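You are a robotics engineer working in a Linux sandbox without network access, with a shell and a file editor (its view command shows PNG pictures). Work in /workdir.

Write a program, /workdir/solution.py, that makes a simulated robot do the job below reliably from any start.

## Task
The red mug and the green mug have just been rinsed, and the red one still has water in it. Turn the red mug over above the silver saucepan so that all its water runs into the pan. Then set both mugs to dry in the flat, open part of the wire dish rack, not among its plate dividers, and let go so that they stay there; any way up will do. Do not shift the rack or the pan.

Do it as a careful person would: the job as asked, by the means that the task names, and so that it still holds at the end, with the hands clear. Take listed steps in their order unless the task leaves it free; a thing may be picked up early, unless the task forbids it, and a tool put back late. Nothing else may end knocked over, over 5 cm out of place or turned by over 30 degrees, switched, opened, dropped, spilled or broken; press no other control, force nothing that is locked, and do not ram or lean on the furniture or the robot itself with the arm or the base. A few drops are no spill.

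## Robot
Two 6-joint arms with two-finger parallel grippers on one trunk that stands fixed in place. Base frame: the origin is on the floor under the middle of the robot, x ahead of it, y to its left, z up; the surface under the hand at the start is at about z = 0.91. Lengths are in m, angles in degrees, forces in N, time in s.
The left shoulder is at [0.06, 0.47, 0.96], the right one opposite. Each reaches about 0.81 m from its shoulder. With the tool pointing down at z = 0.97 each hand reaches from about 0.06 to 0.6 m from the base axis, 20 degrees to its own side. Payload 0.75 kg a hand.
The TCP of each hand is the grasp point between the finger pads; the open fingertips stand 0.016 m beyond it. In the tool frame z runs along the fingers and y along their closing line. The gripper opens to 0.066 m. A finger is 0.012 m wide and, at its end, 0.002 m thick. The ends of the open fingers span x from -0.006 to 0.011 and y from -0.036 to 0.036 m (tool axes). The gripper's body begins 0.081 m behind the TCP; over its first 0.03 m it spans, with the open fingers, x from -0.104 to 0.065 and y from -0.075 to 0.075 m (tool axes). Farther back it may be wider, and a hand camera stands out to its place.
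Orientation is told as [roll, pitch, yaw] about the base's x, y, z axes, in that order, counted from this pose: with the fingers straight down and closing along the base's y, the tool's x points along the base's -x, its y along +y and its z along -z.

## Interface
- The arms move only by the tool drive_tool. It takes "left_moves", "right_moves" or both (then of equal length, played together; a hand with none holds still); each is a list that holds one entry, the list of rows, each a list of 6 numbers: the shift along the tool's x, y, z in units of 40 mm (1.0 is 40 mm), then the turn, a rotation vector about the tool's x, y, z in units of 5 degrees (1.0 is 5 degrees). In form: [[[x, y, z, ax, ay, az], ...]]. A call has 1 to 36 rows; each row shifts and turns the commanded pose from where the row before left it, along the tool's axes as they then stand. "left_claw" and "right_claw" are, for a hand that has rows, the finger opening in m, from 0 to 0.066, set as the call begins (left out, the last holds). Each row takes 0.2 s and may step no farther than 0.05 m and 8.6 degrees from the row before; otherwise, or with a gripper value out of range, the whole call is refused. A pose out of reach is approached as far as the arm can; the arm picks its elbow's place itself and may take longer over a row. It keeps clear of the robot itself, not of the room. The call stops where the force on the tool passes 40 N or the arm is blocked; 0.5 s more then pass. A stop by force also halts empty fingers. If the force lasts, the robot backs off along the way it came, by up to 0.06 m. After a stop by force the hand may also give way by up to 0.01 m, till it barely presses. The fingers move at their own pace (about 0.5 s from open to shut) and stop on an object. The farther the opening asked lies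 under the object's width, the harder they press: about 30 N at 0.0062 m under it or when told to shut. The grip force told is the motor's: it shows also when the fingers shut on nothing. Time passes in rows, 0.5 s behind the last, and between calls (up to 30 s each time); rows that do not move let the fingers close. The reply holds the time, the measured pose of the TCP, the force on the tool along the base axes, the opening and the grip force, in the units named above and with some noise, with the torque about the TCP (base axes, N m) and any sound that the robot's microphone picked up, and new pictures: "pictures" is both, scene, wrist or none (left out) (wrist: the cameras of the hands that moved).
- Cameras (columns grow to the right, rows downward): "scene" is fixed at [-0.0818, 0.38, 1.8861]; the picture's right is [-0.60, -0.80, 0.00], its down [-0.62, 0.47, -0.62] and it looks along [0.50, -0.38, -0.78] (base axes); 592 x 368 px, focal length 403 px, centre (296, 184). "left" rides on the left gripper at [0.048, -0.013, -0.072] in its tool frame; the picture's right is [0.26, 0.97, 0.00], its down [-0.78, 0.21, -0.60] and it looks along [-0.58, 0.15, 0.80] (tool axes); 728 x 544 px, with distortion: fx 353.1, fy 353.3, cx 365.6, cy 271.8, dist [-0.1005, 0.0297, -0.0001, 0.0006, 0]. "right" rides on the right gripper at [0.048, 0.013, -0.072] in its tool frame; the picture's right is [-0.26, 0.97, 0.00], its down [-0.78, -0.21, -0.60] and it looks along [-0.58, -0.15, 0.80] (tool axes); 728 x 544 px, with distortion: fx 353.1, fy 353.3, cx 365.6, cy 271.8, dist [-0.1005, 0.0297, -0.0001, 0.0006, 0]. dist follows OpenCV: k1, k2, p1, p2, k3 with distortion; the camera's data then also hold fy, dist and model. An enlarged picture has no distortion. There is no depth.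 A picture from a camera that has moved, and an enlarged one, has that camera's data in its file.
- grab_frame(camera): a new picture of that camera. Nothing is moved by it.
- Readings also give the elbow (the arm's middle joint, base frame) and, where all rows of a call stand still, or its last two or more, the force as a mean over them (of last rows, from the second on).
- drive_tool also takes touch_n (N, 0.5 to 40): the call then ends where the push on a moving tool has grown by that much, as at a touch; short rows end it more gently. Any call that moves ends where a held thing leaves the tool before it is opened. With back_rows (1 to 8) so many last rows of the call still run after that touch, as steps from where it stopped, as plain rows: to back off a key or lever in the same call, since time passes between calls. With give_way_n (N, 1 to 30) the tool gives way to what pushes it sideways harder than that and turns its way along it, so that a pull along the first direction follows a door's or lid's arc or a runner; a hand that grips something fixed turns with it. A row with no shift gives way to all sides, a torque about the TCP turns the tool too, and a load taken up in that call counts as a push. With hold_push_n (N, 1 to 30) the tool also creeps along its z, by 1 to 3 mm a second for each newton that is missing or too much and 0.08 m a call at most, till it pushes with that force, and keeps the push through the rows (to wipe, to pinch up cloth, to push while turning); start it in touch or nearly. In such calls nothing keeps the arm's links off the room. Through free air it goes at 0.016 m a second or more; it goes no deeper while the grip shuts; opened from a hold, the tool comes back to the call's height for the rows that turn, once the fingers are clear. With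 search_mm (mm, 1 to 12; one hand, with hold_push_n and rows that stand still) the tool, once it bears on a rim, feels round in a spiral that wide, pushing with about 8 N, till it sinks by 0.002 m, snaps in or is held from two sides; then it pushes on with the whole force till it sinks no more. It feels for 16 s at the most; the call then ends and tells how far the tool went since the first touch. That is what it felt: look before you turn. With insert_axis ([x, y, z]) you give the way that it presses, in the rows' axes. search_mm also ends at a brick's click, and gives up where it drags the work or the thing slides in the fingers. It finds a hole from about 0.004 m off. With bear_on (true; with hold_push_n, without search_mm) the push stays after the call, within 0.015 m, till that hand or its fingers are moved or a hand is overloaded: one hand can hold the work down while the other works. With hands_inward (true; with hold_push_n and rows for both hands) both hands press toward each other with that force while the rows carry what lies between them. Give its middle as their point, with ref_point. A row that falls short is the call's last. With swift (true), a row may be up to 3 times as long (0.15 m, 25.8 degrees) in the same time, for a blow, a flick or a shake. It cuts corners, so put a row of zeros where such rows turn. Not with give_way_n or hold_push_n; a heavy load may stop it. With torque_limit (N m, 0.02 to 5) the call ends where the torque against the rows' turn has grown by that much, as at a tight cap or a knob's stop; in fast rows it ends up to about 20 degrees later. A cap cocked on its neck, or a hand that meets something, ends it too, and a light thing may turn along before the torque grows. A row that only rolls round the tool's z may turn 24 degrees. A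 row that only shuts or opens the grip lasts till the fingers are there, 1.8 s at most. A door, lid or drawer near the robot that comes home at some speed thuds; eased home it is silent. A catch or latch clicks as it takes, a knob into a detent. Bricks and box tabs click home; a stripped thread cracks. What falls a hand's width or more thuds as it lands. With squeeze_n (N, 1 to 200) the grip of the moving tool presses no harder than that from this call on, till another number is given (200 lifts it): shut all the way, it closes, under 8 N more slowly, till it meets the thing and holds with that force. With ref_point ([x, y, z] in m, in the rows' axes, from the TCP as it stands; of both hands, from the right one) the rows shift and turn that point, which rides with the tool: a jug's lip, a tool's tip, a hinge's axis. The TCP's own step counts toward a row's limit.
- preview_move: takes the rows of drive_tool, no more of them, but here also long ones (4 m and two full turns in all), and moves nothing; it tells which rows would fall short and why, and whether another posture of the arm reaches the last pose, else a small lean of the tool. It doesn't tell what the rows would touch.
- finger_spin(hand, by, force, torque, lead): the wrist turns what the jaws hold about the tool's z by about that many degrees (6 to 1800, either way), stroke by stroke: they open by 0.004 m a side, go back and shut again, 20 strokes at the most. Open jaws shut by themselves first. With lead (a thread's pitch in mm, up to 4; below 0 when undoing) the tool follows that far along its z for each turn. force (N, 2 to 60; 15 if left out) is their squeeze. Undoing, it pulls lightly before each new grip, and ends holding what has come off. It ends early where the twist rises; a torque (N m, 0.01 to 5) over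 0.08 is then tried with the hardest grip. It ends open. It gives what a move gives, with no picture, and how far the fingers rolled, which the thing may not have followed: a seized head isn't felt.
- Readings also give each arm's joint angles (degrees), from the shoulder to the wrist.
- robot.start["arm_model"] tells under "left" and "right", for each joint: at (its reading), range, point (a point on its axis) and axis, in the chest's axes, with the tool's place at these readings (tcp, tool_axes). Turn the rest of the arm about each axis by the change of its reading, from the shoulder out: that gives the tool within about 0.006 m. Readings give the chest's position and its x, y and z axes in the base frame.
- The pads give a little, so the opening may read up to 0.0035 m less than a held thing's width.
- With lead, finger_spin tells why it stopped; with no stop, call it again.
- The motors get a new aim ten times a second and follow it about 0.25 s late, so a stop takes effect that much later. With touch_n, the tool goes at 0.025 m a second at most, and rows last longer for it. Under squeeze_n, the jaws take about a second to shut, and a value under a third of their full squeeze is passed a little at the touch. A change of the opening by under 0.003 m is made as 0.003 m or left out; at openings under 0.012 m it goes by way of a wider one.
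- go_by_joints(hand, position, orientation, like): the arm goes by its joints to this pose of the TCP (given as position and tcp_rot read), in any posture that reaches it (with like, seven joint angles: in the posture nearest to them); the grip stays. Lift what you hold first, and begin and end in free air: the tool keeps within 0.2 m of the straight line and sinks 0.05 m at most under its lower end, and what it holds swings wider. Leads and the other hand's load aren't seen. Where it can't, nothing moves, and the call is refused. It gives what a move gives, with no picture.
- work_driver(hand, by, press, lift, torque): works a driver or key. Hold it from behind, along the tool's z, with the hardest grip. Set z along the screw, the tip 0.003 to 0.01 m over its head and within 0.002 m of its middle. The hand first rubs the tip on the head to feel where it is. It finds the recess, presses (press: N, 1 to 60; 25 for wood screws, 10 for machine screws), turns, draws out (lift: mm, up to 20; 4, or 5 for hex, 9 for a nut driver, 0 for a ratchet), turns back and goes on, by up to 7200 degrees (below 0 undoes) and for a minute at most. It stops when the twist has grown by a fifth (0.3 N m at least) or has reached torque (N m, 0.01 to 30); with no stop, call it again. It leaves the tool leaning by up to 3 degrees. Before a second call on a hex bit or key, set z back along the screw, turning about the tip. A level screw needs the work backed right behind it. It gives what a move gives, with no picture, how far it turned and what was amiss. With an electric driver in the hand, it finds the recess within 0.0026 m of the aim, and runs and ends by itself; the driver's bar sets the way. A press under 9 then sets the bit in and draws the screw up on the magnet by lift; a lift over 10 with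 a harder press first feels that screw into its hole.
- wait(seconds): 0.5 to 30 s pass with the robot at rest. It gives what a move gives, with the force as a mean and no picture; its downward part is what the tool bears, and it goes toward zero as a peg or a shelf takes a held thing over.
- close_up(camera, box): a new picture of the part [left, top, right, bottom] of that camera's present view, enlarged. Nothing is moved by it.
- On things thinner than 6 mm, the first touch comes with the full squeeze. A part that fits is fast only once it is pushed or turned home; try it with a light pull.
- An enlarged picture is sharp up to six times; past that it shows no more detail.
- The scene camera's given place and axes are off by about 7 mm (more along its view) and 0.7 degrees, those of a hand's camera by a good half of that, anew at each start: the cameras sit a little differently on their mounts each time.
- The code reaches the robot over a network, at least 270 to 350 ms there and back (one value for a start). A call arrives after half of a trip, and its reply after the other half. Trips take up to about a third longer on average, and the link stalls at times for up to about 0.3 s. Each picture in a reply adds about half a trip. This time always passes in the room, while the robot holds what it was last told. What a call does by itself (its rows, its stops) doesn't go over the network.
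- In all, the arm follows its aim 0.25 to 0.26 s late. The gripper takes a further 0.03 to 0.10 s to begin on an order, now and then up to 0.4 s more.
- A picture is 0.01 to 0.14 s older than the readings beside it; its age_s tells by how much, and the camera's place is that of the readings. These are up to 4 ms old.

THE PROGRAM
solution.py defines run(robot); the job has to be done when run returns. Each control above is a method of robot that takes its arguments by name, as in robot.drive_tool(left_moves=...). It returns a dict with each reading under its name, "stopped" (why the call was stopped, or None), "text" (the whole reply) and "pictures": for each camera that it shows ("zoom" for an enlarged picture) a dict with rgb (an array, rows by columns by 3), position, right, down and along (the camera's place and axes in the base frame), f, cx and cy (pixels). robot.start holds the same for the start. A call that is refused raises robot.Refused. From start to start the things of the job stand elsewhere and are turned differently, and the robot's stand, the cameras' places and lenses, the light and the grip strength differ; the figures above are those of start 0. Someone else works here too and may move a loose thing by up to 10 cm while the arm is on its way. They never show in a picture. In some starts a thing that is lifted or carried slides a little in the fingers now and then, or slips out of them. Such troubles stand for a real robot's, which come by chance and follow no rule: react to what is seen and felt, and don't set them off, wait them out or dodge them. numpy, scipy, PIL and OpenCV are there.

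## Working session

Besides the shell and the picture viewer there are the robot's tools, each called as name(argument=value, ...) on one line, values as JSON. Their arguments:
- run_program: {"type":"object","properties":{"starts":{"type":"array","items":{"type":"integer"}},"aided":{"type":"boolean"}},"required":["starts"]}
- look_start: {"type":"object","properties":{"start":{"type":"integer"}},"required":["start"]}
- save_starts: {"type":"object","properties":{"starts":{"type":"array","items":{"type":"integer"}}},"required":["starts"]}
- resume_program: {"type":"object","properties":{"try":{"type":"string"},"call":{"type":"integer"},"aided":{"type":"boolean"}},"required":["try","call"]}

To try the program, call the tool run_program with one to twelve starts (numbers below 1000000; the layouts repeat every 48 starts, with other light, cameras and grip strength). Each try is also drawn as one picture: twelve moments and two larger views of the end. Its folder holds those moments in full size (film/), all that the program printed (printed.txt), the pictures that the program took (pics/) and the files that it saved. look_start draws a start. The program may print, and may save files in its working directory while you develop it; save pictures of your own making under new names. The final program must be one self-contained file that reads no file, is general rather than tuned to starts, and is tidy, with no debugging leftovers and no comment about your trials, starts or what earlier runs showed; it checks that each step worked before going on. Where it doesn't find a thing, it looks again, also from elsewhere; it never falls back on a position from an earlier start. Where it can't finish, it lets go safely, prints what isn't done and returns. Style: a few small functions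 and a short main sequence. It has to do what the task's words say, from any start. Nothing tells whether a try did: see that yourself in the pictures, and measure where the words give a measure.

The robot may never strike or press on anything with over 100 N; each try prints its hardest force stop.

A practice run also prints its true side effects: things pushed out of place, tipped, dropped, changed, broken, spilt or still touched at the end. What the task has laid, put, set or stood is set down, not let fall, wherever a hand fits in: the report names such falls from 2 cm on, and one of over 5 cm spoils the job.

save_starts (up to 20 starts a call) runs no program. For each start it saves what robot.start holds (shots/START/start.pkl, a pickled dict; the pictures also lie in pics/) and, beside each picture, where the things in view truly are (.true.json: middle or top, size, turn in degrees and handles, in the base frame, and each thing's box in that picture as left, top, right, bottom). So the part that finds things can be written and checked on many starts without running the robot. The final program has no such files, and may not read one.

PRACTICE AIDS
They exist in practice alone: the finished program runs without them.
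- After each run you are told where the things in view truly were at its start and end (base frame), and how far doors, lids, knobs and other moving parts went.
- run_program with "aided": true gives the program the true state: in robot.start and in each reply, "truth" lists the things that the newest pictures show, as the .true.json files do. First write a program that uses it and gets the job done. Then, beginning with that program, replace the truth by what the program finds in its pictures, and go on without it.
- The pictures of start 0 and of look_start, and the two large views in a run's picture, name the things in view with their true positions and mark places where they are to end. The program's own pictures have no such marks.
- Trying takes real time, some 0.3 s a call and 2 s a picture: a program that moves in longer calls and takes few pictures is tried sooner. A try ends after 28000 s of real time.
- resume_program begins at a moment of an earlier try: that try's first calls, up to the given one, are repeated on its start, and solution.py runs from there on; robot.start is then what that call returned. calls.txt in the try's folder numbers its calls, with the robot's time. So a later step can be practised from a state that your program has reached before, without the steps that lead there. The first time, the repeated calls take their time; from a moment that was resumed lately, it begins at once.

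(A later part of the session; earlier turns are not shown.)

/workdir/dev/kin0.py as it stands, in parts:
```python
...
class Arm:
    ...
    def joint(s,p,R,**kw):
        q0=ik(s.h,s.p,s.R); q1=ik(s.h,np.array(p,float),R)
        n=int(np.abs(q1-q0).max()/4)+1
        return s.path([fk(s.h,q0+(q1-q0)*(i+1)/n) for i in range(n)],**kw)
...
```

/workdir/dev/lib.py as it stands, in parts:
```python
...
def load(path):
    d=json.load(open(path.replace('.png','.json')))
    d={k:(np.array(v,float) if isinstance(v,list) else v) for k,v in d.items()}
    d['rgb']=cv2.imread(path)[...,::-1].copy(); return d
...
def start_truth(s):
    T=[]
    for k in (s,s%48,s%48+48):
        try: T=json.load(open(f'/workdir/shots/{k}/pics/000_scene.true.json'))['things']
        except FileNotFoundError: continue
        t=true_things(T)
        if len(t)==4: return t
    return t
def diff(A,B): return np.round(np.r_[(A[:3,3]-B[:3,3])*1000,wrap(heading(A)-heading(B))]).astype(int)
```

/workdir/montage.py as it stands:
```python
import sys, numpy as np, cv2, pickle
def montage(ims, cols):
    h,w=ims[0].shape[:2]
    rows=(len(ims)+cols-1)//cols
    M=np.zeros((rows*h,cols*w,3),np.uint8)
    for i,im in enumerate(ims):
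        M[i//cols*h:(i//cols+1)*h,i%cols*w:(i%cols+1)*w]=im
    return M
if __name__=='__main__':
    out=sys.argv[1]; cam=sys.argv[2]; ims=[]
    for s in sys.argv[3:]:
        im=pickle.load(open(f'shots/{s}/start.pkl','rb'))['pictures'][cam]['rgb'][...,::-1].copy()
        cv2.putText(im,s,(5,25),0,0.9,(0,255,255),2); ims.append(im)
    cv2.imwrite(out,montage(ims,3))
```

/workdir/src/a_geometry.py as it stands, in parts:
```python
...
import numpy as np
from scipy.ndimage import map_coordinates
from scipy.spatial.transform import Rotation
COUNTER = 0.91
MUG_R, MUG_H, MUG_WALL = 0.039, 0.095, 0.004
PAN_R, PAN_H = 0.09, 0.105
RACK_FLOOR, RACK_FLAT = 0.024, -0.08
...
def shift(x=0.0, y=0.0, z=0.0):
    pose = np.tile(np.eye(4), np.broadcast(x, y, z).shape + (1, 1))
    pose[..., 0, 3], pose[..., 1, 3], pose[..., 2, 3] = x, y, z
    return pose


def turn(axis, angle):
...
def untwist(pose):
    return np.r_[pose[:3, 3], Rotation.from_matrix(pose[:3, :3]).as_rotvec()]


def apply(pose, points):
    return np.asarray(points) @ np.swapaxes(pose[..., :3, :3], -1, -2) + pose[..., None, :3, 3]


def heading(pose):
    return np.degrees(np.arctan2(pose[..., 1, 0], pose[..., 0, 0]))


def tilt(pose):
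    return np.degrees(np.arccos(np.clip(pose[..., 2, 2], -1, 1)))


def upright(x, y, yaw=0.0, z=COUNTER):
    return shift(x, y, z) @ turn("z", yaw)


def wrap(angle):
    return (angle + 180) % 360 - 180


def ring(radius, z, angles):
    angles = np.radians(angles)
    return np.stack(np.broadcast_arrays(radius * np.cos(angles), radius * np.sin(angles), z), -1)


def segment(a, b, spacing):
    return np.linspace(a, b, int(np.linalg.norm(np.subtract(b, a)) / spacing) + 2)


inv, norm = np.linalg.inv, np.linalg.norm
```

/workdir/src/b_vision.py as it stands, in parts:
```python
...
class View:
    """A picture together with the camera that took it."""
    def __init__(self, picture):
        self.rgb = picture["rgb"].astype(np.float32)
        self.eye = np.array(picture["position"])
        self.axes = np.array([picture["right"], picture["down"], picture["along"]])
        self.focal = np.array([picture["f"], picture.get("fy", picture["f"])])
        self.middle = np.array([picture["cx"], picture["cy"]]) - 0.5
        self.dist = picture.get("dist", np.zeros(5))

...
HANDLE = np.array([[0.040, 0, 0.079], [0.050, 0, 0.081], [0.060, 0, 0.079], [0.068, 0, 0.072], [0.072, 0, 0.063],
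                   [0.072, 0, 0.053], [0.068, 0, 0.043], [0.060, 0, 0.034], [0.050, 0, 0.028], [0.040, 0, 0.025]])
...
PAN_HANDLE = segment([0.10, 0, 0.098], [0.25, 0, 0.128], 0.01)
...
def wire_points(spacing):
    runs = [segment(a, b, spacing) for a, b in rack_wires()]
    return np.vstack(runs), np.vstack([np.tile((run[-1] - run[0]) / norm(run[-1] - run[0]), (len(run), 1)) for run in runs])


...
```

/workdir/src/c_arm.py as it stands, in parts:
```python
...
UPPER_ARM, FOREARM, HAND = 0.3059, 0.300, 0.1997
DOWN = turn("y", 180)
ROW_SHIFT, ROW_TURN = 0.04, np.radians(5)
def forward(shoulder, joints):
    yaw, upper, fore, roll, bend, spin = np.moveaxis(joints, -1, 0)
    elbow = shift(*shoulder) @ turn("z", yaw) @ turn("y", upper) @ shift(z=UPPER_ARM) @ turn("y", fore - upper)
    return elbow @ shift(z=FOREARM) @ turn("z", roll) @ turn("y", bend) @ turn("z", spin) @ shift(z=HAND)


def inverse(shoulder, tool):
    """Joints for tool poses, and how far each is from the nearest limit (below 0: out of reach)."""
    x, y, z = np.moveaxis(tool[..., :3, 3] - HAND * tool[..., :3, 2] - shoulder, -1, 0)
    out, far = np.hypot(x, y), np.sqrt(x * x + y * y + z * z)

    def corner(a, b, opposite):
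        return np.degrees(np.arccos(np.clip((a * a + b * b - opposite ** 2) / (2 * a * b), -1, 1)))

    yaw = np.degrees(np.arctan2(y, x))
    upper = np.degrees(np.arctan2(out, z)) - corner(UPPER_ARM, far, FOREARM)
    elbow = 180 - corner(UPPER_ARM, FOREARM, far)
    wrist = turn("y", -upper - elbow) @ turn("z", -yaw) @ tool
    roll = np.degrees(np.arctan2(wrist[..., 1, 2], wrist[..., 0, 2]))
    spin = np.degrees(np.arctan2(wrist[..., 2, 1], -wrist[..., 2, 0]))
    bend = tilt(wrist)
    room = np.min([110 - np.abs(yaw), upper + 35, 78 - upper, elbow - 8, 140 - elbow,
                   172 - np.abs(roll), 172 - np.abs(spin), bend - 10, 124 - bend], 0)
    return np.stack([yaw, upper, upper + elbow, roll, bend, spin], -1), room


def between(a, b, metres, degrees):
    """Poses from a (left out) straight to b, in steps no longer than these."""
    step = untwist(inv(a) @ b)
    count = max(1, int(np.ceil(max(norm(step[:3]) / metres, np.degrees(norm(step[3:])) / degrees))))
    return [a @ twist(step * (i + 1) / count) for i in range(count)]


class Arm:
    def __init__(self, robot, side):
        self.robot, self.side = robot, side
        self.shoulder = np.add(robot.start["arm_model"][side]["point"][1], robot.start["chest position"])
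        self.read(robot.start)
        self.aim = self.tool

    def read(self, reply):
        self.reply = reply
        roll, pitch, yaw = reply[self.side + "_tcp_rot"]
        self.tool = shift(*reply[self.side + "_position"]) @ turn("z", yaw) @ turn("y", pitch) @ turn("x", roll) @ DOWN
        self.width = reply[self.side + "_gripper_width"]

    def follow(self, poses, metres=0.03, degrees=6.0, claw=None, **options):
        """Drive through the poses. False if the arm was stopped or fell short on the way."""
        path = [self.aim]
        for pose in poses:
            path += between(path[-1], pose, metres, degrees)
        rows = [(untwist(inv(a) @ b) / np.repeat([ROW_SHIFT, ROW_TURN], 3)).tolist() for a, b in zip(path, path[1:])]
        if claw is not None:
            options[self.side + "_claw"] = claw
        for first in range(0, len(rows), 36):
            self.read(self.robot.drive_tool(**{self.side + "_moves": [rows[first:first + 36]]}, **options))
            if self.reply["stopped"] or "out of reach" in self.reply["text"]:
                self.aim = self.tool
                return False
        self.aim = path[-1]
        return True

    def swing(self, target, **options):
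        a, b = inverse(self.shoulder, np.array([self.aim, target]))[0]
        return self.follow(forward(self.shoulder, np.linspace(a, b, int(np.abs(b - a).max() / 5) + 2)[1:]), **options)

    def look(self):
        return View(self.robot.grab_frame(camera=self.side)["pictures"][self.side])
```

```bash
cd /workdir; python3 - <<'E'
import re
s=open('src/a_geometry.py').read()
s=s.replace("from scipy.ndimage import map_coordinates","from scipy.ndimage import distance_transform_edt, map_coordinates")
open('src/a_geometry.py','w').write(s)
s=open('src/c_arm.py').read()
s=s[:s.index('class Arm:')]
s=s.replace("elbow - 8, 140 - elbow","elbow - 10, 140 - elbow")
s+='''class Arm:
    """`goal` is where the tool should be, `aim` what the soft joints are told for that, `tool` where it is."""

    def __init__(self, robot, side):
        self.robot, self.side = robot, side
        self.shoulder = np.add(robot.start["arm_model"][side]["point"][1], robot.start["chest position"])
        self.read(robot.start)
        self.goal = self.aim = self.tool
        self.bias = np.zeros(6)
        self.mount = inv(self.tool) @ View(robot.start["pictures"][side]).pose
        self.aside = forward(self.shoulder, self.joints(self.tool) + [80 if side == "left" else -80, 0, 0, 0, 0, 0])

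    def read(self, reply):
        self.reply = reply
        roll, pitch, yaw = reply[self.side + "_tcp_rot"]
        self.tool = shift(*reply[self.side + "_position"]) @ turn("z", yaw) @ turn("y", pitch) @ turn("x", roll) @ DOWN
        self.width = reply[self.side + "_gripper_width"]

    def joints(self, pose):
        return inverse(self.shoulder, np.asarray(pose))[0]

    def follow(self, poses, metres=0.03, degrees=6.0, claw=None, **options):
        """Drive through the poses. False if the arm was stopped or fell short on the way."""
        path = [self.aim]
        for pose in forward(self.shoulder, self.joints(poses) + self.bias):
            path += between(path[-1], pose, metres, degrees)
        rows = [(untwist(inv(a) @ b) / np.repeat([ROW_SHIFT, ROW_TURN], 3)).tolist() for a, b in zip(path, path[1:])]
        if claw is not None:
            options[self.side + "_claw"] = claw
        for first in range(0, len(rows), 36):
            self.read(self.robot.drive_tool(**{self.side + "_moves": [rows[first:first + 36]]}, **options))
            if self.reply["stopped"] or "out of reach" in self.reply["text"]:
                print("STOP", self.side, self.reply["stopped"], [l for l in self.reply["text"].split("\\n") if "reach" in l])
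                self.goal, self.aim, self.bias = self.tool, self.tool, np.zeros(6)
                return False
        self.goal, self.aim = poses[-1], path[-1]
        return True

    def settle(self, tolerance=0.002):
        """Make up for sag and friction till the tool is where it should be."""
        for _ in range(3):
            if norm(self.goal[:3, 3] - self.tool[:3, 3]) < tolerance:
                break
            self.bias = np.clip(self.bias + 0.8 * (self.joints(self.goal) - self.joints(self.tool)), -6, 6)
            self.follow([self.goal] * 2)

    def swing(self, target, level=None, **options):
        """Go joint by joint. `level` is a direction in the tool's frame that is kept from swaying on the way."""
        a, b = self.joints([self.goal, target])
        poses = forward(self.shoulder, np.linspace(a, b, int(np.abs(b - a).max() / 4) + 2))
        if level is not None:
            axes = poses[:, :3, :3] @ level
            for pose, axis, wanted in zip(poses, axes, np.linspace(axes[0], axes[-1], len(axes))):
                wrist = pose[:3, 3] - HAND * pose[:3, 2]
                pose[:3, :3] = Rotation.align_vectors([wanted], [axis])[0].as_matrix() @ pose[:3, :3]
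                pose[:3, 3] = wrist + HAND * pose[:3, 2]
        return self.follow(poses[1:], **options)

    def look(self):
        return View(self.robot.grab_frame(camera=self.side)["pictures"][self.side])

'''
open('src/c_arm.py','w').write(s)
s=open('src/b_vision.py').read()
s=s.replace('''        self.focal =''','''        self.pose = np.vstack([np.c_[self.axes.T, self.eye], [0, 0, 0, 1]])
        self.focal =''')
open('src/b_vision.py','w').write(s)
E
cat > src/d_plan.py <<'E'

# ---------------------------------------------------------------- planning
# Moving things are sets of balls (x, y, z, radius); standing things are solid under their top.

HAND_BALLS = np.array(
    [(0, side * y, z, r) for side in (-1, 1)
     for y, z, r in ((0.019, 0.009, 0.008), (0.022, -0.01, 0.013), (0.027, -0.033, 0.02), (0.03, -0.058, 0.027))]
    + [(0.005, y, -0.089, 0.028) for y in (-0.058, -0.02, 0.02, 0.058)]
    + [(0.054, -0.015, -0.085, 0.018), (0.054, 0.015, -0.085, 0.018), (-0.065, 0, -0.12, 0.03), (-0.095, 0, -0.12, 0.032),
       (0, 0, -0.14, 0.04), (0, 0, -0.2, 0.045)])
MUG_BALLS = np.array([(*point, 0.004) for z in (0.004, MUG_H - 0.004) for point in ring(0.035, z, np.arange(0, 360, 30))]
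                     + [(0, 0, z, MUG_R) for z in (0.039, 0.056)] + [(*point, 0.007) for point in HANDLE[1:-1:2]])
CARRY_HEIGHT, OVERTURNED = 0.155, 145.0
CELL, CORNER = 0.005, np.array([0.1, -0.6, COUNTER])


def top_surface(name):
    if name == "rack":
        dividers = np.vstack([segment([-0.167, y, 0.099], [0.101, y, 0.099], 0.003) for y in np.arange(-0.003, 0.1, 0.003)])
        return np.vstack([dividers, wire_points(0.003)[0] + [0, 0, 0.002]])
    radius, height, handle = (PAN_R, PAN_H, PAN_HANDLE) if name == "pan" else (MUG_R, MUG_H, HANDLE)
    body = ring(np.linspace(0, radius, 30)[:, None], height, np.arange(0, 360, 2)).reshape(-1, 3)
    bar = [segment(a, b, 0.003) + [0.004, y, 0.005] for a, b in zip(handle, handle[1:]) for y in (-0.008, -0.004, 0, 0.004, 0.008)]
    return np.vstack([body, *bar])


def distance_field(places):
    """The distance to the nearest of these things, on a grid over the counter; below 0 inside them."""
    top = np.zeros((190, 240))
    for name, pose in places.items():
        points = apply(pose, top_surface(name)) - CORNER
        points = points[points[:, 2] > RACK_FLOOR + 0.01]
        cells = np.clip(np.round(points[:, :2] / CELL).astype(int), 0, np.array(top.shape) - 1)
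        np.maximum.at(top, tuple(cells.T), points[:, 2])
    solid = np.arange(50) * CELL < top[..., None]
    return (distance_transform_edt(~solid) - distance_transform_edt(solid)) * CELL


def gap(field, poses, balls):
    cells = np.moveaxis((apply(poses, balls[:, :3]) - CORNER) / CELL, -1, 0)
    return (map_coordinates(field, cells, order=1, mode="nearest") - balls[:, 3]).min(-1)


def lowest(poses, balls):
    return (apply(poses, balls[:, :3])[..., 2] - balls[:, 3]).min(-1)


def optimise(rate, bounds, count=1500):
    """Search the box `bounds` by breeding the best trials. None if none of them keeps all its margins.

    rate takes one column per parameter and gives margins (rows by anything; 0 is the limit, 1 is
    comfortable) and a cost for each row.
    """
    random = np.random.default_rng(0)
    low, high = np.array(bounds, float).T
    trials = random.uniform(low, high, (4 * count, len(low)))
    for spread in np.geomspace(0.15, 0.01, 9):
        margins, cost = rate(*trials.T[..., None])
        least = np.stack([margin.min(1) for margin in margins], 1)
        order = np.argsort(np.where(least > 0, np.exp(-2 * np.abs(least)), 2 - 2 * least).sum(1) + cost[:, 0])
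        best, feasible = trials[order[:60]], least[order[0]].min() > 0
        DEBUG.update(least=least[order[0]], cost=cost[order[0], 0], best=best[0])
        trials = np.tile(best, (count // 60, 1))
        trials[60:] = np.clip(trials[60:] + spread * (high - low) * random.normal(size=trials[60:].shape), low, high)
    return best[0] if feasible else None
DEBUG = {}


def reach_margins(arm, tools):
    joints, room = inverse(arm.shoulder, tools)
    return [room / 10, (60 - np.abs(np.diff(joints, axis=-2)).max(-1)) / 20]


def bearing(arm, pose):
    return np.degrees(np.arctan2(pose[..., 1, 3] - arm.shoulder[1], pose[..., 0, 3] - arm.shoulder[0]))


def plan_look(arm, target, distance, aside=0.0):
    """A tool pose whose camera sees the target from above, clear of the fingers."""
    def pose(azimuth, slant, far):
        sight = shift(*target) @ turn("z", bearing(arm, shift(*target)) + azimuth) @ turn("y", -slant)
        return sight @ shift(z=far * distance) @ turn("y", 12) @ DOWN @ turn("z", 90) @ inv(arm.mount)

    def rate(azimuth, slant, far):
        tools = pose(azimuth, slant, far)
        margins = [inverse(arm.shoulder, tools)[1] / 10, (lowest(tools, HAND_BALLS) - COUNTER - CARRY_HEIGHT) / 0.02]
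        return margins, ((azimuth - aside) / 30) ** 2 + ((slant - 25) / 40) ** 2 + 4 * (far - 1) ** 2

    return pose(*optimise(rate, [(-50, 50), (15, 75), (0.8, 3)], 300))


def pinch(azimuth, side, lean):
    """The tool in a mug's frame, pinching the wall at the rim and leaning along it."""
    tip = shift(0.0003 * lean, np.sign(side) * 0.036, MUG_H - 0.028 + 0.00026 * lean)
    return turn("z", azimuth) @ tip @ turn("y", -lean) @ DOWN @ shift(-0.0025, 0, -0.016)


def way_up(arm, spot, back, low_pitch=0.0, high_pitch=0.0):
    """Mug poses from a spot to carrying height; drawing back and pitching the mug keep far spots in reach."""
    rise = np.linspace(0, 1, 7)
    pitch = low_pitch + (high_pitch - low_pitch) * np.minimum(1.5 * rise, 1)
    height = (COUNTER + CARRY_HEIGHT - spot[..., 2, 3]) * rise + MUG_R * np.sin(np.radians(pitch))
    facing = upright(spot[..., 0, 3], spot[..., 1, 3], bearing(arm, spot), spot[..., 2, 3])
    return facing @ shift(-back * rise ** 2, 0, height) @ turn("y", -pitch) @ inv(facing) @ spot


class Putting:
    """Standing a held mug somewhere in a rectangle of `frame`."""

    def __init__(self, arm, frame, half_x, half_y, cost):
        self.arm, self.frame, self.cost = arm, frame, cost
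        self.bounds = [(-half_x, half_x), (-half_y, half_y), (-170, 170), (0, 0.12), (0, 12), (0, 30)]

    def path(self, grasp, x, y, azimuth, *way):
        spot = self.frame @ shift(x, y)
        yaw = bearing(self.arm, spot) + azimuth - heading(grasp @ DOWN)
        return way_up(self.arm, upright(spot[..., 0, 3], spot[..., 1, 3], yaw, spot[..., 2, 3]), *way)

    def rate(self, field, grasp, x, y, azimuth, back, low_pitch, high_pitch):
        mugs = self.path(grasp, x, y, azimuth, back, low_pitch, high_pitch)
        margins = [(gap(field, mugs, MUG_BALLS) - 0.006) / 0.01, (gap(field, mugs @ grasp, HAND_BALLS) - 0.006) / 0.015]
        return margins + reach_margins(self.arm, mugs @ grasp), self.cost(x, y) + back + low_pitch / 40 + high_pitch / 200


class Pouring:
    """Turning a held mug over with its lowest lip above the pan's middle."""
    bounds = [(-180, 180), (-120, 120), (-60, 60), (-60, 60)]

    def __init__(self, arm, pan):
        self.arm, self.pan = arm, pan

    def path(self, grasp, azimuth, swerve, first_lip, last_lip, steps=12):
        part = np.linspace(0, 1, steps)
        lip = heading(grasp @ DOWN) + first_lip + (last_lip - first_lip) * part
        mugs = (upright(*self.pan[:2, 3], bearing(self.arm, self.pan) + azimuth + swerve * part) @ shift(-0.01)
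                @ turn("y", OVERTURNED * part) @ shift(-MUG_R, 0, -MUG_H) @ turn("z", -lip))
        floor = np.interp(part, [0, 0.3], [CARRY_HEIGHT, PAN_H + 0.03])
        lift = np.maximum(floor - lowest(mugs, MUG_BALLS), CARRY_HEIGHT - lowest(mugs @ grasp, HAND_BALLS))
        return shift(z=COUNTER + lift) @ mugs

    def rate(self, field, grasp, azimuth, swerve, first_lip, last_lip):
        mugs = self.path(grasp, azimuth, swerve, first_lip, last_lip)
        rim = apply(mugs, ring(MUG_R, MUG_H, np.arange(0, 360, 10)))[..., 2]
        wet = slice(3, 9)
        lip_height = rim.min(-1)[:, wet] - COUNTER - PAN_H
        from_handle = np.abs(wrap(10 * rim.argmin(-1)[:, wet]))
        travel = np.abs(np.diff(self.arm.joints(mugs @ grasp), axis=1)).max(-1).sum(1, keepdims=True)
        cost = 8 * lip_height.mean(1, keepdims=True) + travel / 400
        return reach_margins(self.arm, mugs @ grasp) + [(from_handle - 15) / 20], cost


def plan_grasp(arm, mug, field, purpose):
    """A pinch that serves the purpose too, and the mug's way up. None if there is none."""
    def grasp_for(azimuth, side, lean):
        return pinch(bearing(arm, mug) + azimuth - heading(mug), side, lean)

    def rate(azimuth, side, lean, back, *rest):
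        grasp, mugs = grasp_for(azimuth, side, lean), way_up(arm, mug, back)
        from_handle = np.abs(wrap(heading(grasp @ DOWN) + np.sign(side) * (90 + lean / 3))) - 35 - lean / 3
        mug_gap = gap(field, mugs, MUG_BALLS)
        margins, cost = purpose.rate(field, grasp, *rest)
        margins += reach_margins(arm, mugs @ grasp) + [
            from_handle / 15, (gap(field, mugs @ grasp, HAND_BALLS) - 0.006) / 0.015,
            (mug_gap - np.minimum(mug_gap[:, :1], 0.02) + 0.01) / 0.008]
        return margins, cost + back + (lean / 60) ** 2

    best = optimise(rate, [(-170, 170), (-1, 1), (0, 35), (0, 0.12)] + purpose.bounds)
    return None if best is None else (grasp_for(*best[:3]), best[3])


def plan_use(grasp, field, purpose):
    return optimise(lambda *columns: purpose.rate(field, grasp, *columns), purpose.bounds, 600)
E
cat > dev/t_plan.py <<'E'
exec(open('/workdir/dev/lib.py').read())
np.set_printoptions(precision=2)
class R: pass
for s in map(int,sys.argv[1:]):
    r=R(); r.start=pickle.load(open(f'shots/{s}/start.pkl','rb')); L,Rt=Arm(r,'left'),Arm(r,'right')
    W=start_truth(s)
    if 'rack' not in W: continue
    def others(c): return distance_field({k:v for k,v in W.items() if k!=c})
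    t=time.time(); f=others('red'); t1=time.time()
    p=plan_grasp(Rt,W['red'],f,Pouring(Rt,W['pan'])); print(s,'pour',p is not None,DEBUG['least'],DEBUG['best'],'%.2f'%DEBUG['cost'],'t %.1f %.1f'%(t1-t,time.time()-t1))
    flat=W['rack']@shift(0,RACK_FLAT,RACK_FLOOR)
    for c in ('green','red'):
        P=Putting(L,flat,0.15,0.035,lambda x,y:0*x)
        t=time.time(); p=plan_grasp(L,W[c],others(c),P); print('  ',c,p is not None,DEBUG['least'],DEBUG['best'],'%.2f'%DEBUG['cost'],'t %.1f'%(time.time()-t))
        if p is not None: W[c]=P.path(p[0],*DEBUG['best'][4:])[0]
E
python3 dev/t_plan.py 0 2 10 14 12
```

```text
0 pour True [2.72 2.37 4.75 1.28 2.62 7.73 2.04 4.86] [-19.3   -0.55  35.     0.11 -67.89 -39.31 -53.99  -1.62] 1.41 t 1.0 2.1
   green True [2.74 2.71 2.54 2.73 2.61 2.74 7.16 3.35 9.38] [-15.31   0.88   8.89   0.    -0.08   0.    29.86   0.01   0.     7.95] 0.07 t 3.2
   red True [1.69 1.82 1.93 2.76 3.81 2.78 3.65 4.96 4.86] [20.69 -0.75 22.02  0.08  0.07  0.01  4.89  0.02  0.   11.44] 0.30 t 2.9
2 pour False [-1.    2.4   3.25  1.95  2.75  5.36  5.2   9.72] [-18.8   -0.32  24.58   0.07  32.71  46.01  60.    60.  ] 1.09 t 0.8 2.3
   green True [ 1.84  1.66  2.12  2.73  3.55  2.72  8.05  3.33 10.49] [-29.94   0.7   25.4    0.01  -0.1   -0.01  27.05   0.01   0.05  12.26] 0.26 t 3.3
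   red True [1.88 1.04 1.64 2.71 1.99 2.76 6.43 2.37 9.78] [-20.01   0.85  30.55   0.07   0.04   0.    34.84   0.     8.73  23.12] 0.66 t 2.9
10 pour False [-1.    2.29  4.25 -1.    2.9   4.26  4.73  7.66] [128.31   0.76  10.65   0.   -33.12 -61.11 -59.72 -60.  ] 0.95 t 0.8 2.5
   green True [1.3  1.   1.44 2.8  2.37 2.77 5.53 3.96 3.89] [63.29  0.94 33.11  0.04 -0.1  -0.    8.86  0.03  9.   16.3 ] 0.69 t 3.0
   red False [ 2.61  2.48 -1.    2.93  1.86  2.64  8.98  8.01  8.14] [ -25.14   -0.43   28.19    0.11    0.09    0.   -129.89    0.      0.      0.  ] 0.34 t 2.9
14 pour True [ 2.11  2.34  4.75  2.37  2.66  6.84  5.28 12.31] [ 23.86   0.93  26.01   0.    75.31  42.77  53.1  -27.69] 1.21 t 0.8 2.2
   green False [ 2.96  3.11 -1.    2.93  2.24  2.73  7.62  8.41 12.21] [ -31.44   -0.34    6.12    0.      0.05    0.   -155.38    0.      0.      0.  ] 0.01 t 2.9
   red True [ 1.58  1.5   1.75  2.73  3.83  2.78  4.95  7.73 12.31] [ 3.36 -0.35 34.56  0.08  0.14  0.02 -4.26  0.01  9.22 21.25] 0.75 t 3.2
12 pour True [2.13 2.37 7.25 3.93 2.74 4.11 4.03 9.54] [-14.17  -0.79  25.35   0.   -69.36 -35.1  -60.     3.15] 1.21 t 0.8 2.3
   green True [1.61 1.81 1.75 2.69 2.42 2.74 5.25 7.4  5.38] [65.34  0.63 19.41  0.02 -0.09 -0.01 13.43  0.    3.78 18.73] 0.31 t 2.9
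   red False [ 2.95  3.32 -1.    2.93 -1.    2.91  4.83  3.77  9.54] [-95.18   0.95   0.51   0.     0.12   0.    41.53   0.     0.01   0.  ] 0.00 t 2.9
```

```bash
cd /workdir; python3 - <<'E'
s=open('src/c_arm.py').read()
s=s.replace("    room = np.min([110 - np.abs(yaw), upper + 35, 78 - upper, elbow - 10, 140 - elbow,","    short = 300 * np.maximum(far - UPPER_ARM - FOREARM, 0)\n    room = np.min([110 - np.abs(yaw), upper + 35, 78 - upper, elbow - 10 - short, 140 - elbow,")
open('src/c_arm.py','w').write(s)
s=open('src/d_plan.py').read()
s=s.replace("np.where(least > 0, np.exp(-2 * np.abs(least)), 2 - 2 * least)","np.where(least > 0, np.exp(-2 * np.abs(least)), 3 - 2 * least)")
s=s.replace("np.geomspace(0.15, 0.01, 9)","np.geomspace(0.2, 0.01, 12)")
open('src/d_plan.py','w').write(s)
E
python3 dev/t_plan.py 0 2 10 14 12 31 38 35 43 44 45 29 | cut -c1-200
```

```text
0 pour True [2.64 2.35 4.75 1.3  2.62 7.65 2.09 4.86] [-20.49  -0.42  35.     0.12 -64.54 -47.5  -49.71   7.43] 1.40 t 0.9 2.8
   green True [2.83 2.71 2.31 2.72 2.65 2.74 7.24 3.29 9.38] [-16.83   0.38   9.4    0.    -0.08   0.    30.95   0.     0.01   7.04] 0.06 t 2.8
   red True [1.92 1.65 2.03 2.72 3.83 2.77 3.85 4.98 4.86] [24.68 -0.44 23.58  0.07  0.08  0.01  5.06  0.    0.   16.34] 0.30 t 2.9
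2 pour False [-1.63  2.33  7.75  2.36  2.76  5.11  4.94  9.72] [-15.7   -0.52  35.     0.04 -75.93 -18.07 -60.   -53.94] 1.44 t 0.8 2.6
   green True [ 2.07  1.77  1.75  2.71  3.98  2.73  6.99  6.89 10.49] [18.83  0.12 23.34  0.   -0.1  -0.   29.79  0.01  0.07 13.95] 0.23 t 3.2
   red True [1.45 0.99 1.33 2.72 2.26 2.77 6.58 1.96 9.78] [-25.2    0.34  35.     0.06   0.06  -0.01  31.43   0.     6.    20.14] 0.66 t 3.6
10 pour False [-3.17  2.4   4.75  0.68  2.6   7.28  5.7   7.66] [18.51  0.31 35.    0.12 76.93 17.12 60.   54.08] 1.51 t 1.0 3.1
   green True [1.31 1.05 1.45 2.69 2.46 2.78 5.84 3.72 3.89] [67.99  1.   35.    0.06 -0.1  -0.01 11.37  0.    6.92 20.26] 0.68 t 4.0
   red True [0.15 0.29 0.48 2.71 2.28 2.77 2.37 8.2  8.14] [37.    0.12 35.    0.07  0.03 -0.01 22.1   0.01 12.   25.56] 0.85 t 4.0
14 pour True [ 2.28  2.36  5.25  2.51  2.67  7.17  5.35 12.31] [18.41  1.   26.77  0.   67.8  41.84 52.65 -8.91] 1.22 t 0.9 3.0
   green True [ 1.72  1.54  1.8   2.81  3.33  2.74  4.13  8.89 12.21] [20.87 -0.31 34.26  0.    0.14  0.02 -4.59  0.03 10.06 20.1 ] 0.70 t 4.1
   red True [ 0.82  1.11  1.    2.82  2.87  2.75  7.28  5.71 12.31] [-31.63  -0.12  35.     0.03   0.04   0.01 -12.89   0.04  11.9   18.12] 0.79 t 4.1
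12 pour True [2.17 2.36 7.25 3.96 2.74 4.06 4.08 9.54] [-15.02  -1.    25.2    0.   -73.42 -32.87 -60.     6.69] 1.21 t 0.9 3.1
   green True [1.89 1.62 1.75 2.75 2.42 2.73 5.44 7.95 5.38] [68.18  0.41 23.92  0.   -0.1  -0.    6.77  0.02  0.23 12.35] 0.25 t 3.9
   red False [ 1.37  0.72  1.34  2.76 -2.63  2.81  5.76  4.52  9.54] [12.56  0.45 35.    0.12  0.05  0.   41.6   0.02 11.31 21.98] 0.87 t 3.5
31 pour True [2.41 2.35 6.75 1.43 2.64 2.04 4.9  7.1 ] [-10.43  -0.98  35.     0.11 -70.03 -42.92 -50.61  13.89] 1.39 t 0.8 2.6
   green True [2.86 2.34 2.27 2.7  2.76 2.74 6.63 3.54 4.1 ] [21.93  0.88 10.21  0.   -0.09  0.   33.4   0.    0.    6.54] 0.06 t 2.8
   red True [ 2.52  2.2   2.04  2.71  3.28  2.73  9.2   5.85 12.62] [13.23  0.71 15.87  0.    0.07  0.   15.96  0.    0.   15.46] 0.15 t 2.5
38 pour False [-1.47  2.31  5.75  1.38  2.62  2.73  6.78  9.56] [10.99  0.88 35.    0.12 75.46 25.02 60.   46.24] 1.50 t 0.6 2.5
   green True [ 1.49  1.36  1.5   2.69  3.69  2.74  6.92  7.98 11.74] [25.68  0.75 30.92  0.   -0.1  -0.01 20.57  0.    2.4  16.05] 0.41 t 3.3
   red True [0.93 0.63 0.87 2.78 3.08 2.78 7.93 5.8  9.56] [28.03  0.86 35.    0.06  0.06 -0.01 19.17  0.02 12.   22.36] 0.83 t 3.4
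35 pour True [1.39 2.35 4.75 3.52 2.71 8.38 4.83 4.94] [-38.27  -0.79  35.     0.   -73.41 -33.9  -60.   -15.29] 1.32 t 0.9 2.8
   green True [1.93 1.46 1.57 2.78 2.83 2.74 3.48 6.76 4.46] [ 9.23 -0.34 35.    0.    0.14  0.02 -4.35  0.02  4.   14.12] 0.54 t 3.7
   red True [0.47 0.86 0.81 2.79 1.83 2.65 3.62 4.07 4.94] [ -6.02  -1.    35.     0.11   0.02   0.01 -11.82   0.02  12.    22.69] 0.89 t 3.4
43 pour False [-1.06  2.35  6.75  2.78  2.77  7.22  7.39  9.89] [26.39  0.71 35.    0.06 75.91 18.78 60.   47.65] 1.45 t 0.8 2.9
   green True [1.86 1.5  1.54 2.74 2.28 2.73 3.4  4.79 9.91] [-9.11 -0.98 32.93  0.02  0.14  0.02 -1.88  0.02  4.43 15.13] 0.52 t 3.5
   red True [ 1.1   1.13  1.25  2.76  3.15  2.74  2.85 11.47 13.52] [54.85 -0.79 35.    0.01  0.04  0.01 -7.02  0.02 11.99 21.28] 0.78 t 3.5
44 pour True [ 1.56  2.38  6.25  4.    2.74  5.95  6.66 12.45] [-37.91  -0.84  35.     0.   -70.35 -30.64 -60.    -8.3 ] 1.30 t 0.7 2.1
   green True [ 1.48  1.46  1.41  2.8   3.51  2.75  4.23  6.36 10.23] [-39.98  -0.25  34.9    0.     0.14   0.03  -1.03   0.03   4.51  12.13] 0.55 t 2.7
   red False [ 0.58  1.08 -1.27  2.64  0.84  2.6   1.39  8.56 12.45] [  5.63  -0.03  35.     0.12   0.05  -0.02 -20.85   0.02  12.    23.77] 0.90 t 2.7
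45 pour False [-2.57  2.39  7.75  2.38  2.76  4.96  4.11  8.03] [-22.1   -0.22  35.     0.04 -78.07 -10.91 -60.   -49.97] 1.41 t 0.9 3.1
   green True [1.97 1.39 1.7  2.79 2.64 2.74 4.68 5.72 8.85] [-67.97  -0.87  26.82   0.01  -0.11   0.     3.33   0.03   0.    11.32] 0.30 t 4.0
   red True [1.44 0.9  1.36 2.71 1.97 2.7  6.49 1.63 8.03] [-19.92   0.6   30.74   0.02   0.04  -0.    38.76   0.01  10.9   23.41] 0.68 t 4.0
29 pour False [-2.01  2.25  5.75  2.73  2.74  8.89 11.84 14.8 ] [ 7.23  1.   35.    0.   75.03 30.44 60.   45.74] 1.39 t 0.8 3.0
   green True [ 2.06  1.21  1.78  2.78  4.06  2.74  4.48  8.64 11.51] [ 5.98 -0.43 26.19  0.01 -0.11  0.01 -2.69  0.02  4.84 16.75] 0.43 t 4.0
   red True [ 0.84  0.86  1.75  2.73  0.41  2.59  2.37  8.22 14.79] [17.82  0.45 35.    0.12  0.03 -0.01 29.47  0.    8.29 24.52] 0.79 t 4.0
```

```bash
cd /workdir; python3 - <<'E'
s=open('src/d_plan.py').read()
a=s.index('class Pouring:'); b=s.index('def plan_grasp')
s=s[:a]+'''class Pouring:
    """Turning a held mug over, with its lowest lip away from the fingers and above the pan's middle."""
    bounds = [(-200, 200), (-150, 150), (0, 150), (-20, 60), (0, 0.15)]

    def __init__(self, arm, pan):
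        self.arm, self.pan = arm, pan

    def path(self, grasp, azimuth, swerve, first_lip, last_lip, back, steps=13):
        part = np.linspace(0, 1, steps)
        ahead = heading(grasp @ DOWN)
        side = np.sign((turn("z", -ahead) @ grasp)[..., 1, 3])
        lip = ahead - side * (first_lip + (last_lip - first_lip) * part)
        short = back * np.interp(part, [0, 0.17, 0.5], [1, 0.25, 0])
        mugs = (upright(*self.pan[:2, 3], bearing(self.arm, self.pan)) @ shift(-short) @ turn("z", azimuth + swerve * part)
                @ shift(-0.01) @ turn("y", OVERTURNED * part) @ shift(-MUG_R, 0, -MUG_H) @ turn("z", -lip))
        floor = np.interp(part, [0, 0.3], [CARRY_HEIGHT, PAN_H + 0.03])
        lift = np.maximum(floor - lowest(mugs, MUG_BALLS), CARRY_HEIGHT - lowest(mugs @ grasp, HAND_BALLS))
        return shift(z=COUNTER + lift) @ mugs

    def rate(self, field, grasp, *columns):
        mugs = self.path(grasp, *columns)
        rim = ring(MUG_R, MUG_H, np.arange(0, 360, 10))
        heights = apply(mugs[:, 4:10], rim)[..., 2]
        lips = rim[heights.argmin(-1)]
        fingers = (norm(lips - grasp[..., :3, 3], axis=-1) - 0.05) / 0.015
        handle = (norm(lips - HANDLE[0], axis=-1) - 0.018) / 0.012
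        travel = np.abs(np.diff(self.arm.joints(mugs @ grasp), axis=1)).max(-1).sum(1, keepdims=True)
        drop = heights.min(-1).mean(1, keepdims=True) - COUNTER - PAN_H
        return reach_margins(self.arm, mugs @ grasp) + [fingers, handle], 8 * drop + travel / 400 + 2 * columns[-1]


'''+s[b:]
open('src/d_plan.py','w').write(s)
E
cat > dev/t_plan2.py <<'E'
exec(open('/workdir/dev/lib.py').read())
np.set_printoptions(precision=2)
class R: pass
for s in map(int,sys.argv[1:]):
    r=R(); r.start=pickle.load(open(f'shots/{s}/start.pkl','rb')); L,Rt=Arm(r,'left'),Arm(r,'right')
    W=start_truth(s)
    def others(c): return distance_field({k:v for k,v in W.items() if k!=c})
    f=others('red'); P=Pouring(Rt,W['pan'])
    p=plan_grasp(Rt,W['red'],f,P); print(s,p is not None,DEBUG['least'],DEBUG['best'].round(2),'%.2f'%DEBUG['cost'])
    if p is not None and len(sys.argv)<5:
        m=P.path(p[0],*DEBUG['best'][4:]); print(np.c_[tilt(m),Rt.joints(m@p[0]),1000*(apply(m,ring(MUG_R,MUG_H,np.arange(0,360,10)))[...,2].min(1)-COUNTER-PAN_H),(m@p[0])[:,:3,3]*1000].round())
E
python3 dev/t_plan2.py 0 2 14; python3 dev/t_plan2.py 10 12 31 38 35 43 44 45 29 46 40 33 9 11 37
```

```text
0 True [2.41 2.47 1.33 1.12 1.21 2.61 7.32 2.31 4.86] [-25.47  -0.3   35.     0.12  69.07  27.66  78.28  36.77   0.  ] 1.27
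[[   0.   27.   24.   74.   -0.   71.    0.  145.  530. -226. 1156.]
 [  12.   31.   28.   71.   -9.   77.   -6.  137.  535. -223. 1163.]
 [  24.   34.   32.   69.  -17.   81.  -14.  124.  538. -216. 1165.]
 [  36.   38.   35.   69.  -26.   83.  -20.  108.  539. -207. 1162.]
 [  48.   42.   37.   71.  -36.   84.  -26.   91.  539. -195. 1156.]
 [  60.   46.   39.   75.  -45.   84.  -31.   75.  537. -182. 1148.]
 [  72.   49.   41.   79.  -55.   83.  -34.   62.  534. -168. 1140.]
 [  85.   53.   43.   85.  -65.   83.  -37.   50.  529. -154. 1131.]
 [  97.   55.   45.   91.  -75.   84.  -38.   41.  522. -140. 1120.]
 [ 109.   57.   46.   90.  -84.   86.  -46.   76.  516. -128. 1152.]
 [ 121.   59.   47.   90.  -94.   87.  -53.  111.  509. -117. 1181.]
 [ 133.   59.   47.   92. -104.   87.  -58.  144.  502. -108. 1206.]
 [ 145.   59.   46.   95. -115.   86.  -61.  175.  496. -102. 1226.]]
2 True [1.52 2.38 1.51 2.05 2.1  2.77 3.15 6.62 9.72] [-45.07  -0.93  35.     0.05 106.11   8.67 142.13  36.91   0.07] 1.34
[[   0.   18.   40.   66.  -19.   85.   31.  145.  614. -353. 1156.]
 [  12.   20.   41.   67.  -25.   76.   22.  137.  643. -345. 1161.]
 [  24.   21.   44.   69.  -31.   68.   12.  124.  670. -333. 1164.]
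 [  36.   23.   40.   76.  -39.   58.    6.  108.  677. -324. 1163.]
 [  48.   24.   39.   82.  -47.   50.    1.   92.  680. -312. 1159.]
 [  60.   26.   38.   86.  -58.   45.   -2.   75.  682. -298. 1153.]
 [  72.   28.   39.   91.  -70.   43.   -4.   57.  681. -281. 1142.]
 [  85.   31.   40.   95.  -81.   44.   -7.   46.  676. -266. 1135.]
 [  97.   33.   41.   97.  -90.   48.  -13.   52.  669. -251. 1139.]
 [ 109.   35.   43.   97.  -97.   53.  -22.   68.  663. -237. 1150.]
 [ 121.   37.   45.   95. -102.   57.  -34.  106.  658. -225. 1180.]
 [ 133.   38.   48.   93. -109.   61.  -45.  142.  654. -216. 1206.]
 [ 145.   38.   52.   91. -117.   64.  -54.  175.  652. -209. 1226.]]
14 True [ 2.25  2.49  1.52  2.05  2.29  2.7   4.94  4.31 12.31] [ 53.2    0.29  24.71   0.02 -69.93 -24.3  110.05  44.17   0.  ] 0.99
[[   0.   28.   30.   68.   15.   91.  -34.  145.  477. -194. 1154.]
 [  12.   25.   33.   67.   24.   94.  -25.  136.  482. -189. 1161.]
 [  24.   21.   35.   68.   33.   95.  -15.  124.  489. -187. 1164.]
 [  36.   18.   37.   70.   42.   94.   -7.  108.  498. -188. 1163.]
 [  48.   15.   38.   74.   51.   92.   -1.   92.  509. -192. 1158.]
 [  60.   12.   40.   79.   60.   91.    5.   75.  520. -199. 1152.]
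 [  72.    9.   41.   86.   69.   90.    9.   57.  533. -208. 1141.]
 [  85.    6.   44.   92.   77.   90.   12.   41.  544. -219. 1127.]
 [  97.    5.   46.   94.   86.   91.   20.   52.  555. -231. 1138.]
 [ 109.    3.   47.   95.   95.   92.   29.   79.  565. -243. 1162.]
 [ 121.    3.   48.   95.  105.   92.   39.  116.  573. -254. 1191.]
 [ 133.    3.   48.   96.  115.   92.   46.  149.  579. -263. 1215.]
 [ 145.    4.   48.   99.  125.   92.   51.  178.  583. -271. 1234.]]
10 False [-1.37  2.12  1.6   1.12  0.52  2.6   6.78  5.38  7.66] [  10.99    0.57   35.      0.12 -120.4     4.31  150.     60.      0.15] 1.71
12 True [1.94 2.49 1.57 2.94 4.09 2.74 3.32 4.84 9.54] [-27.03  -0.69  23.78   0.    71.36  23.84 115.61  49.02   0.  ] 0.97
31 True [3.04 2.5  1.51 3.72 1.42 2.67 1.76 5.33 7.1 ] [-14.63  -0.8   35.     0.1   65.68  24.19 102.48  49.52   0.  ] 1.20
38 True [1.86 2.36 1.51 2.51 1.39 2.64 2.48 6.69 9.56] [  14.8     0.19   35.      0.11 -100.67  -21.75  140.21   32.62    0.07] 1.40
35 True [1.77 2.52 1.58 2.94 3.46 2.71 3.1  5.2  4.94] [ 39.07   0.84  34.67   0.   -75.41 -22.73 113.61  50.81   0.  ] 1.11
43 True [2.01 2.47 1.52 3.34 2.12 2.69 2.08 7.77 9.89] [-53.21  -0.3   35.     0.1   90.56  21.87 130.    38.29   0.04] 1.31
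44 True [ 1.79  2.5   1.54  2.51  2.31  2.73  3.67  8.49 12.45] [-73.15  -0.35  33.28   0.    74.36  20.8  112.94  50.34   0.  ] 1.09
45 True [0.68 2.29 1.58 2.05 2.22 2.77 2.64 5.41 8.03] [-56.8   -0.77  35.     0.07 115.93   4.12 150.    41.14   0.15] 1.58
29 True [ 1.57  2.37  1.54  2.94  3.35  2.73  2.87 11.49 14.8 ] [-59.2   -0.87  35.     0.   106.12  13.69 149.36  37.58   0.12] 1.41
46 False [-1.2   2.13  1.57  2.05  3.64  2.76  2.1   2.6  12.78] [-24.21  -0.97  35.     0.03 123.05 -12.49 150.    59.75   0.15] 1.63
40 True [2.28 2.38 1.55 2.51 2.23 2.69 4.47 5.02 8.67] [ 52.11   0.78  16.87   0.   -55.45 -52.63 105.72  51.02   0.  ] 0.93
33 True [ 1.8   2.48  1.57  3.34  3.07  2.71  2.33  8.31 10.54] [-54.76  -0.79  27.8    0.    76.91  16.93 117.27  48.79   0.01] 1.02
9 True [2.42 2.47 1.6  2.94 2.16 2.76 3.25 3.11 8.31] [-32.74  -0.93  20.92   0.07  62.31  32.92 120.42  51.09   0.  ] 1.01
11 True [1.54 2.32 1.53 2.51 2.91 2.73 2.38 4.29 8.67] [   6.57    0.6    34.63    0.   -109.65  -13.22  148.27   32.89    0.14] 1.46
37 True [1.93 2.41 1.48 2.51 3.87 2.74 3.31 5.13 5.81] [-52.2   -0.94  35.     0.01  85.52  30.8  127.34  34.26   0.03] 1.20
```

```bash
cd /workdir; sed -i 's/    if p is not None and len(sys.argv)<5:/    if len(sys.argv)<5:\n        B=DEBUG["best"]; p=[pinch(bearing(Rt,W["red"])+B[0]-heading(W["red"]),B[1],B[2])]/' dev/t_plan2.py; python3 dev/t_plan2.py 46 10 45
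```

```text
46 False [-1.2   2.13  1.57  2.05  3.64  2.76  2.1   2.6  12.78] [-24.21  -0.97  35.     0.03 123.05 -12.49 150.    59.75   0.15] 1.63
[[   0.   15.   33.   70.  -14.   78.   23.  145.  607. -372. 1156.]
 [  12.   17.   43.   67.  -20.   72.   16.  137.  663. -356. 1161.]
 [  24.   18.   59.   59.  -25.   72.    5.  124.  716. -337. 1162.]
 [  36.   20.   51.   70.  -34.   56.    4.  108.  725. -328. 1161.]
 [  48.   21.   48.   79.  -47.   44.    6.   92.  731. -318. 1157.]
 [  60.   23.   47.   85.  -62.   38.    9.   75.  734. -305. 1152.]
 [  72.   25.   48.   90.  -80.   36.   14.   57.  736. -290. 1141.]
 [  85.   26.   48.   92.  -93.   38.   13.   61.  728. -276. 1151.]
 [  97.   28.   49.   94. -103.   42.    8.   69.  721. -261. 1159.]
 [ 109.   30.   51.   96. -111.   46.    2.   76.  714. -247. 1163.]
 [ 121.   31.   53.   95. -117.   50.   -8.   98.  709. -233. 1177.]
 [ 133.   32.   56.   91. -121.   52.  -22.  134.  705. -221. 1204.]
 [ 145.   33.   62.   86. -126.   54.  -35.  167.  704. -212. 1225.]]
10 False [-1.37  2.12  1.6   1.12  0.52  2.6   6.78  5.38  7.66] [  10.99    0.57   35.      0.12 -120.4     4.31  150.     60.      0.15] 1.71
[[   0.   29.   35.   69.   15.   80.  -26.  145.  522. -156. 1156.]
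 [  12.   27.   46.   65.   21.   75.  -17.  137.  574. -129. 1161.]
 [  24.   26.   59.   59.   26.   73.   -7.  124.  626. -105. 1163.]
 [  36.   24.   56.   67.   33.   59.   -3.  108.  639. -104. 1161.]
 [  48.   23.   50.   77.   46.   45.   -4.   91.  651. -108. 1157.]
 [  60.   22.   49.   83.   60.   38.   -7.   75.  663. -115. 1152.]
 [  72.   20.   50.   89.   78.   35.  -12.   58.  676. -124. 1142.]
 [  85.   19.   49.   92.   92.   35.  -12.   61.  680. -140. 1151.]
 [  97.   17.   49.   94.  104.   38.  -10.   69.  684. -156. 1159.]
 [ 109.   15.   50.   96.  114.   42.   -6.   77.  688. -171. 1163.]
 [ 121.   14.   51.   96.  121.   46.    3.   97.  693. -185. 1177.]
 [ 133.   13.   54.   93.  126.   48.   15.  134.  697. -196. 1204.]
 [ 145.   13.   57.   90.  131.   51.   25.  167.  702. -205. 1225.]]
45 True [0.68 2.29 1.58 2.05 2.22 2.77 2.64 5.41 8.03] [-56.8   -0.77  35.     0.07 115.93   4.12 150.    41.14   0.15] 1.58
[[   0.   14.   28.   73.  -18.   77.   32.  145.  586. -405. 1156.]
 [  12.   15.   37.   71.  -24.   70.   22.  137.  644. -391. 1161.]
 [  24.   16.   49.   66.  -28.   67.   10.  124.  701. -373. 1163.]
 [  36.   17.   45.   74.  -35.   54.    4.  108.  713. -364. 1162.]
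 [  48.   18.   44.   80.  -44.   44.   -0.   92.  721. -352. 1158.]
 [  60.   20.   43.   85.  -55.   38.   -3.   75.  727. -337. 1153.]
 [  72.   21.   44.   90.  -69.   34.   -3.   57.  731. -320. 1142.]
 [  85.   23.   44.   93.  -83.   35.   -3.   52.  724. -305. 1141.]
 [  97.   26.   44.   95.  -94.   38.   -8.   57.  718. -290. 1145.]
 [ 109.   28.   46.   97. -103.   42.  -14.   65.  711. -276. 1149.]
 [ 121.   30.   47.   94. -107.   47.  -26.  103.  706. -263. 1179.]
 [ 133.   31.   50.   91. -113.   51.  -38.  140.  702. -254. 1205.]
 [ 145.   31.   55.   89. -120.   55.  -48.  173.  700. -247. 1226.]]
```

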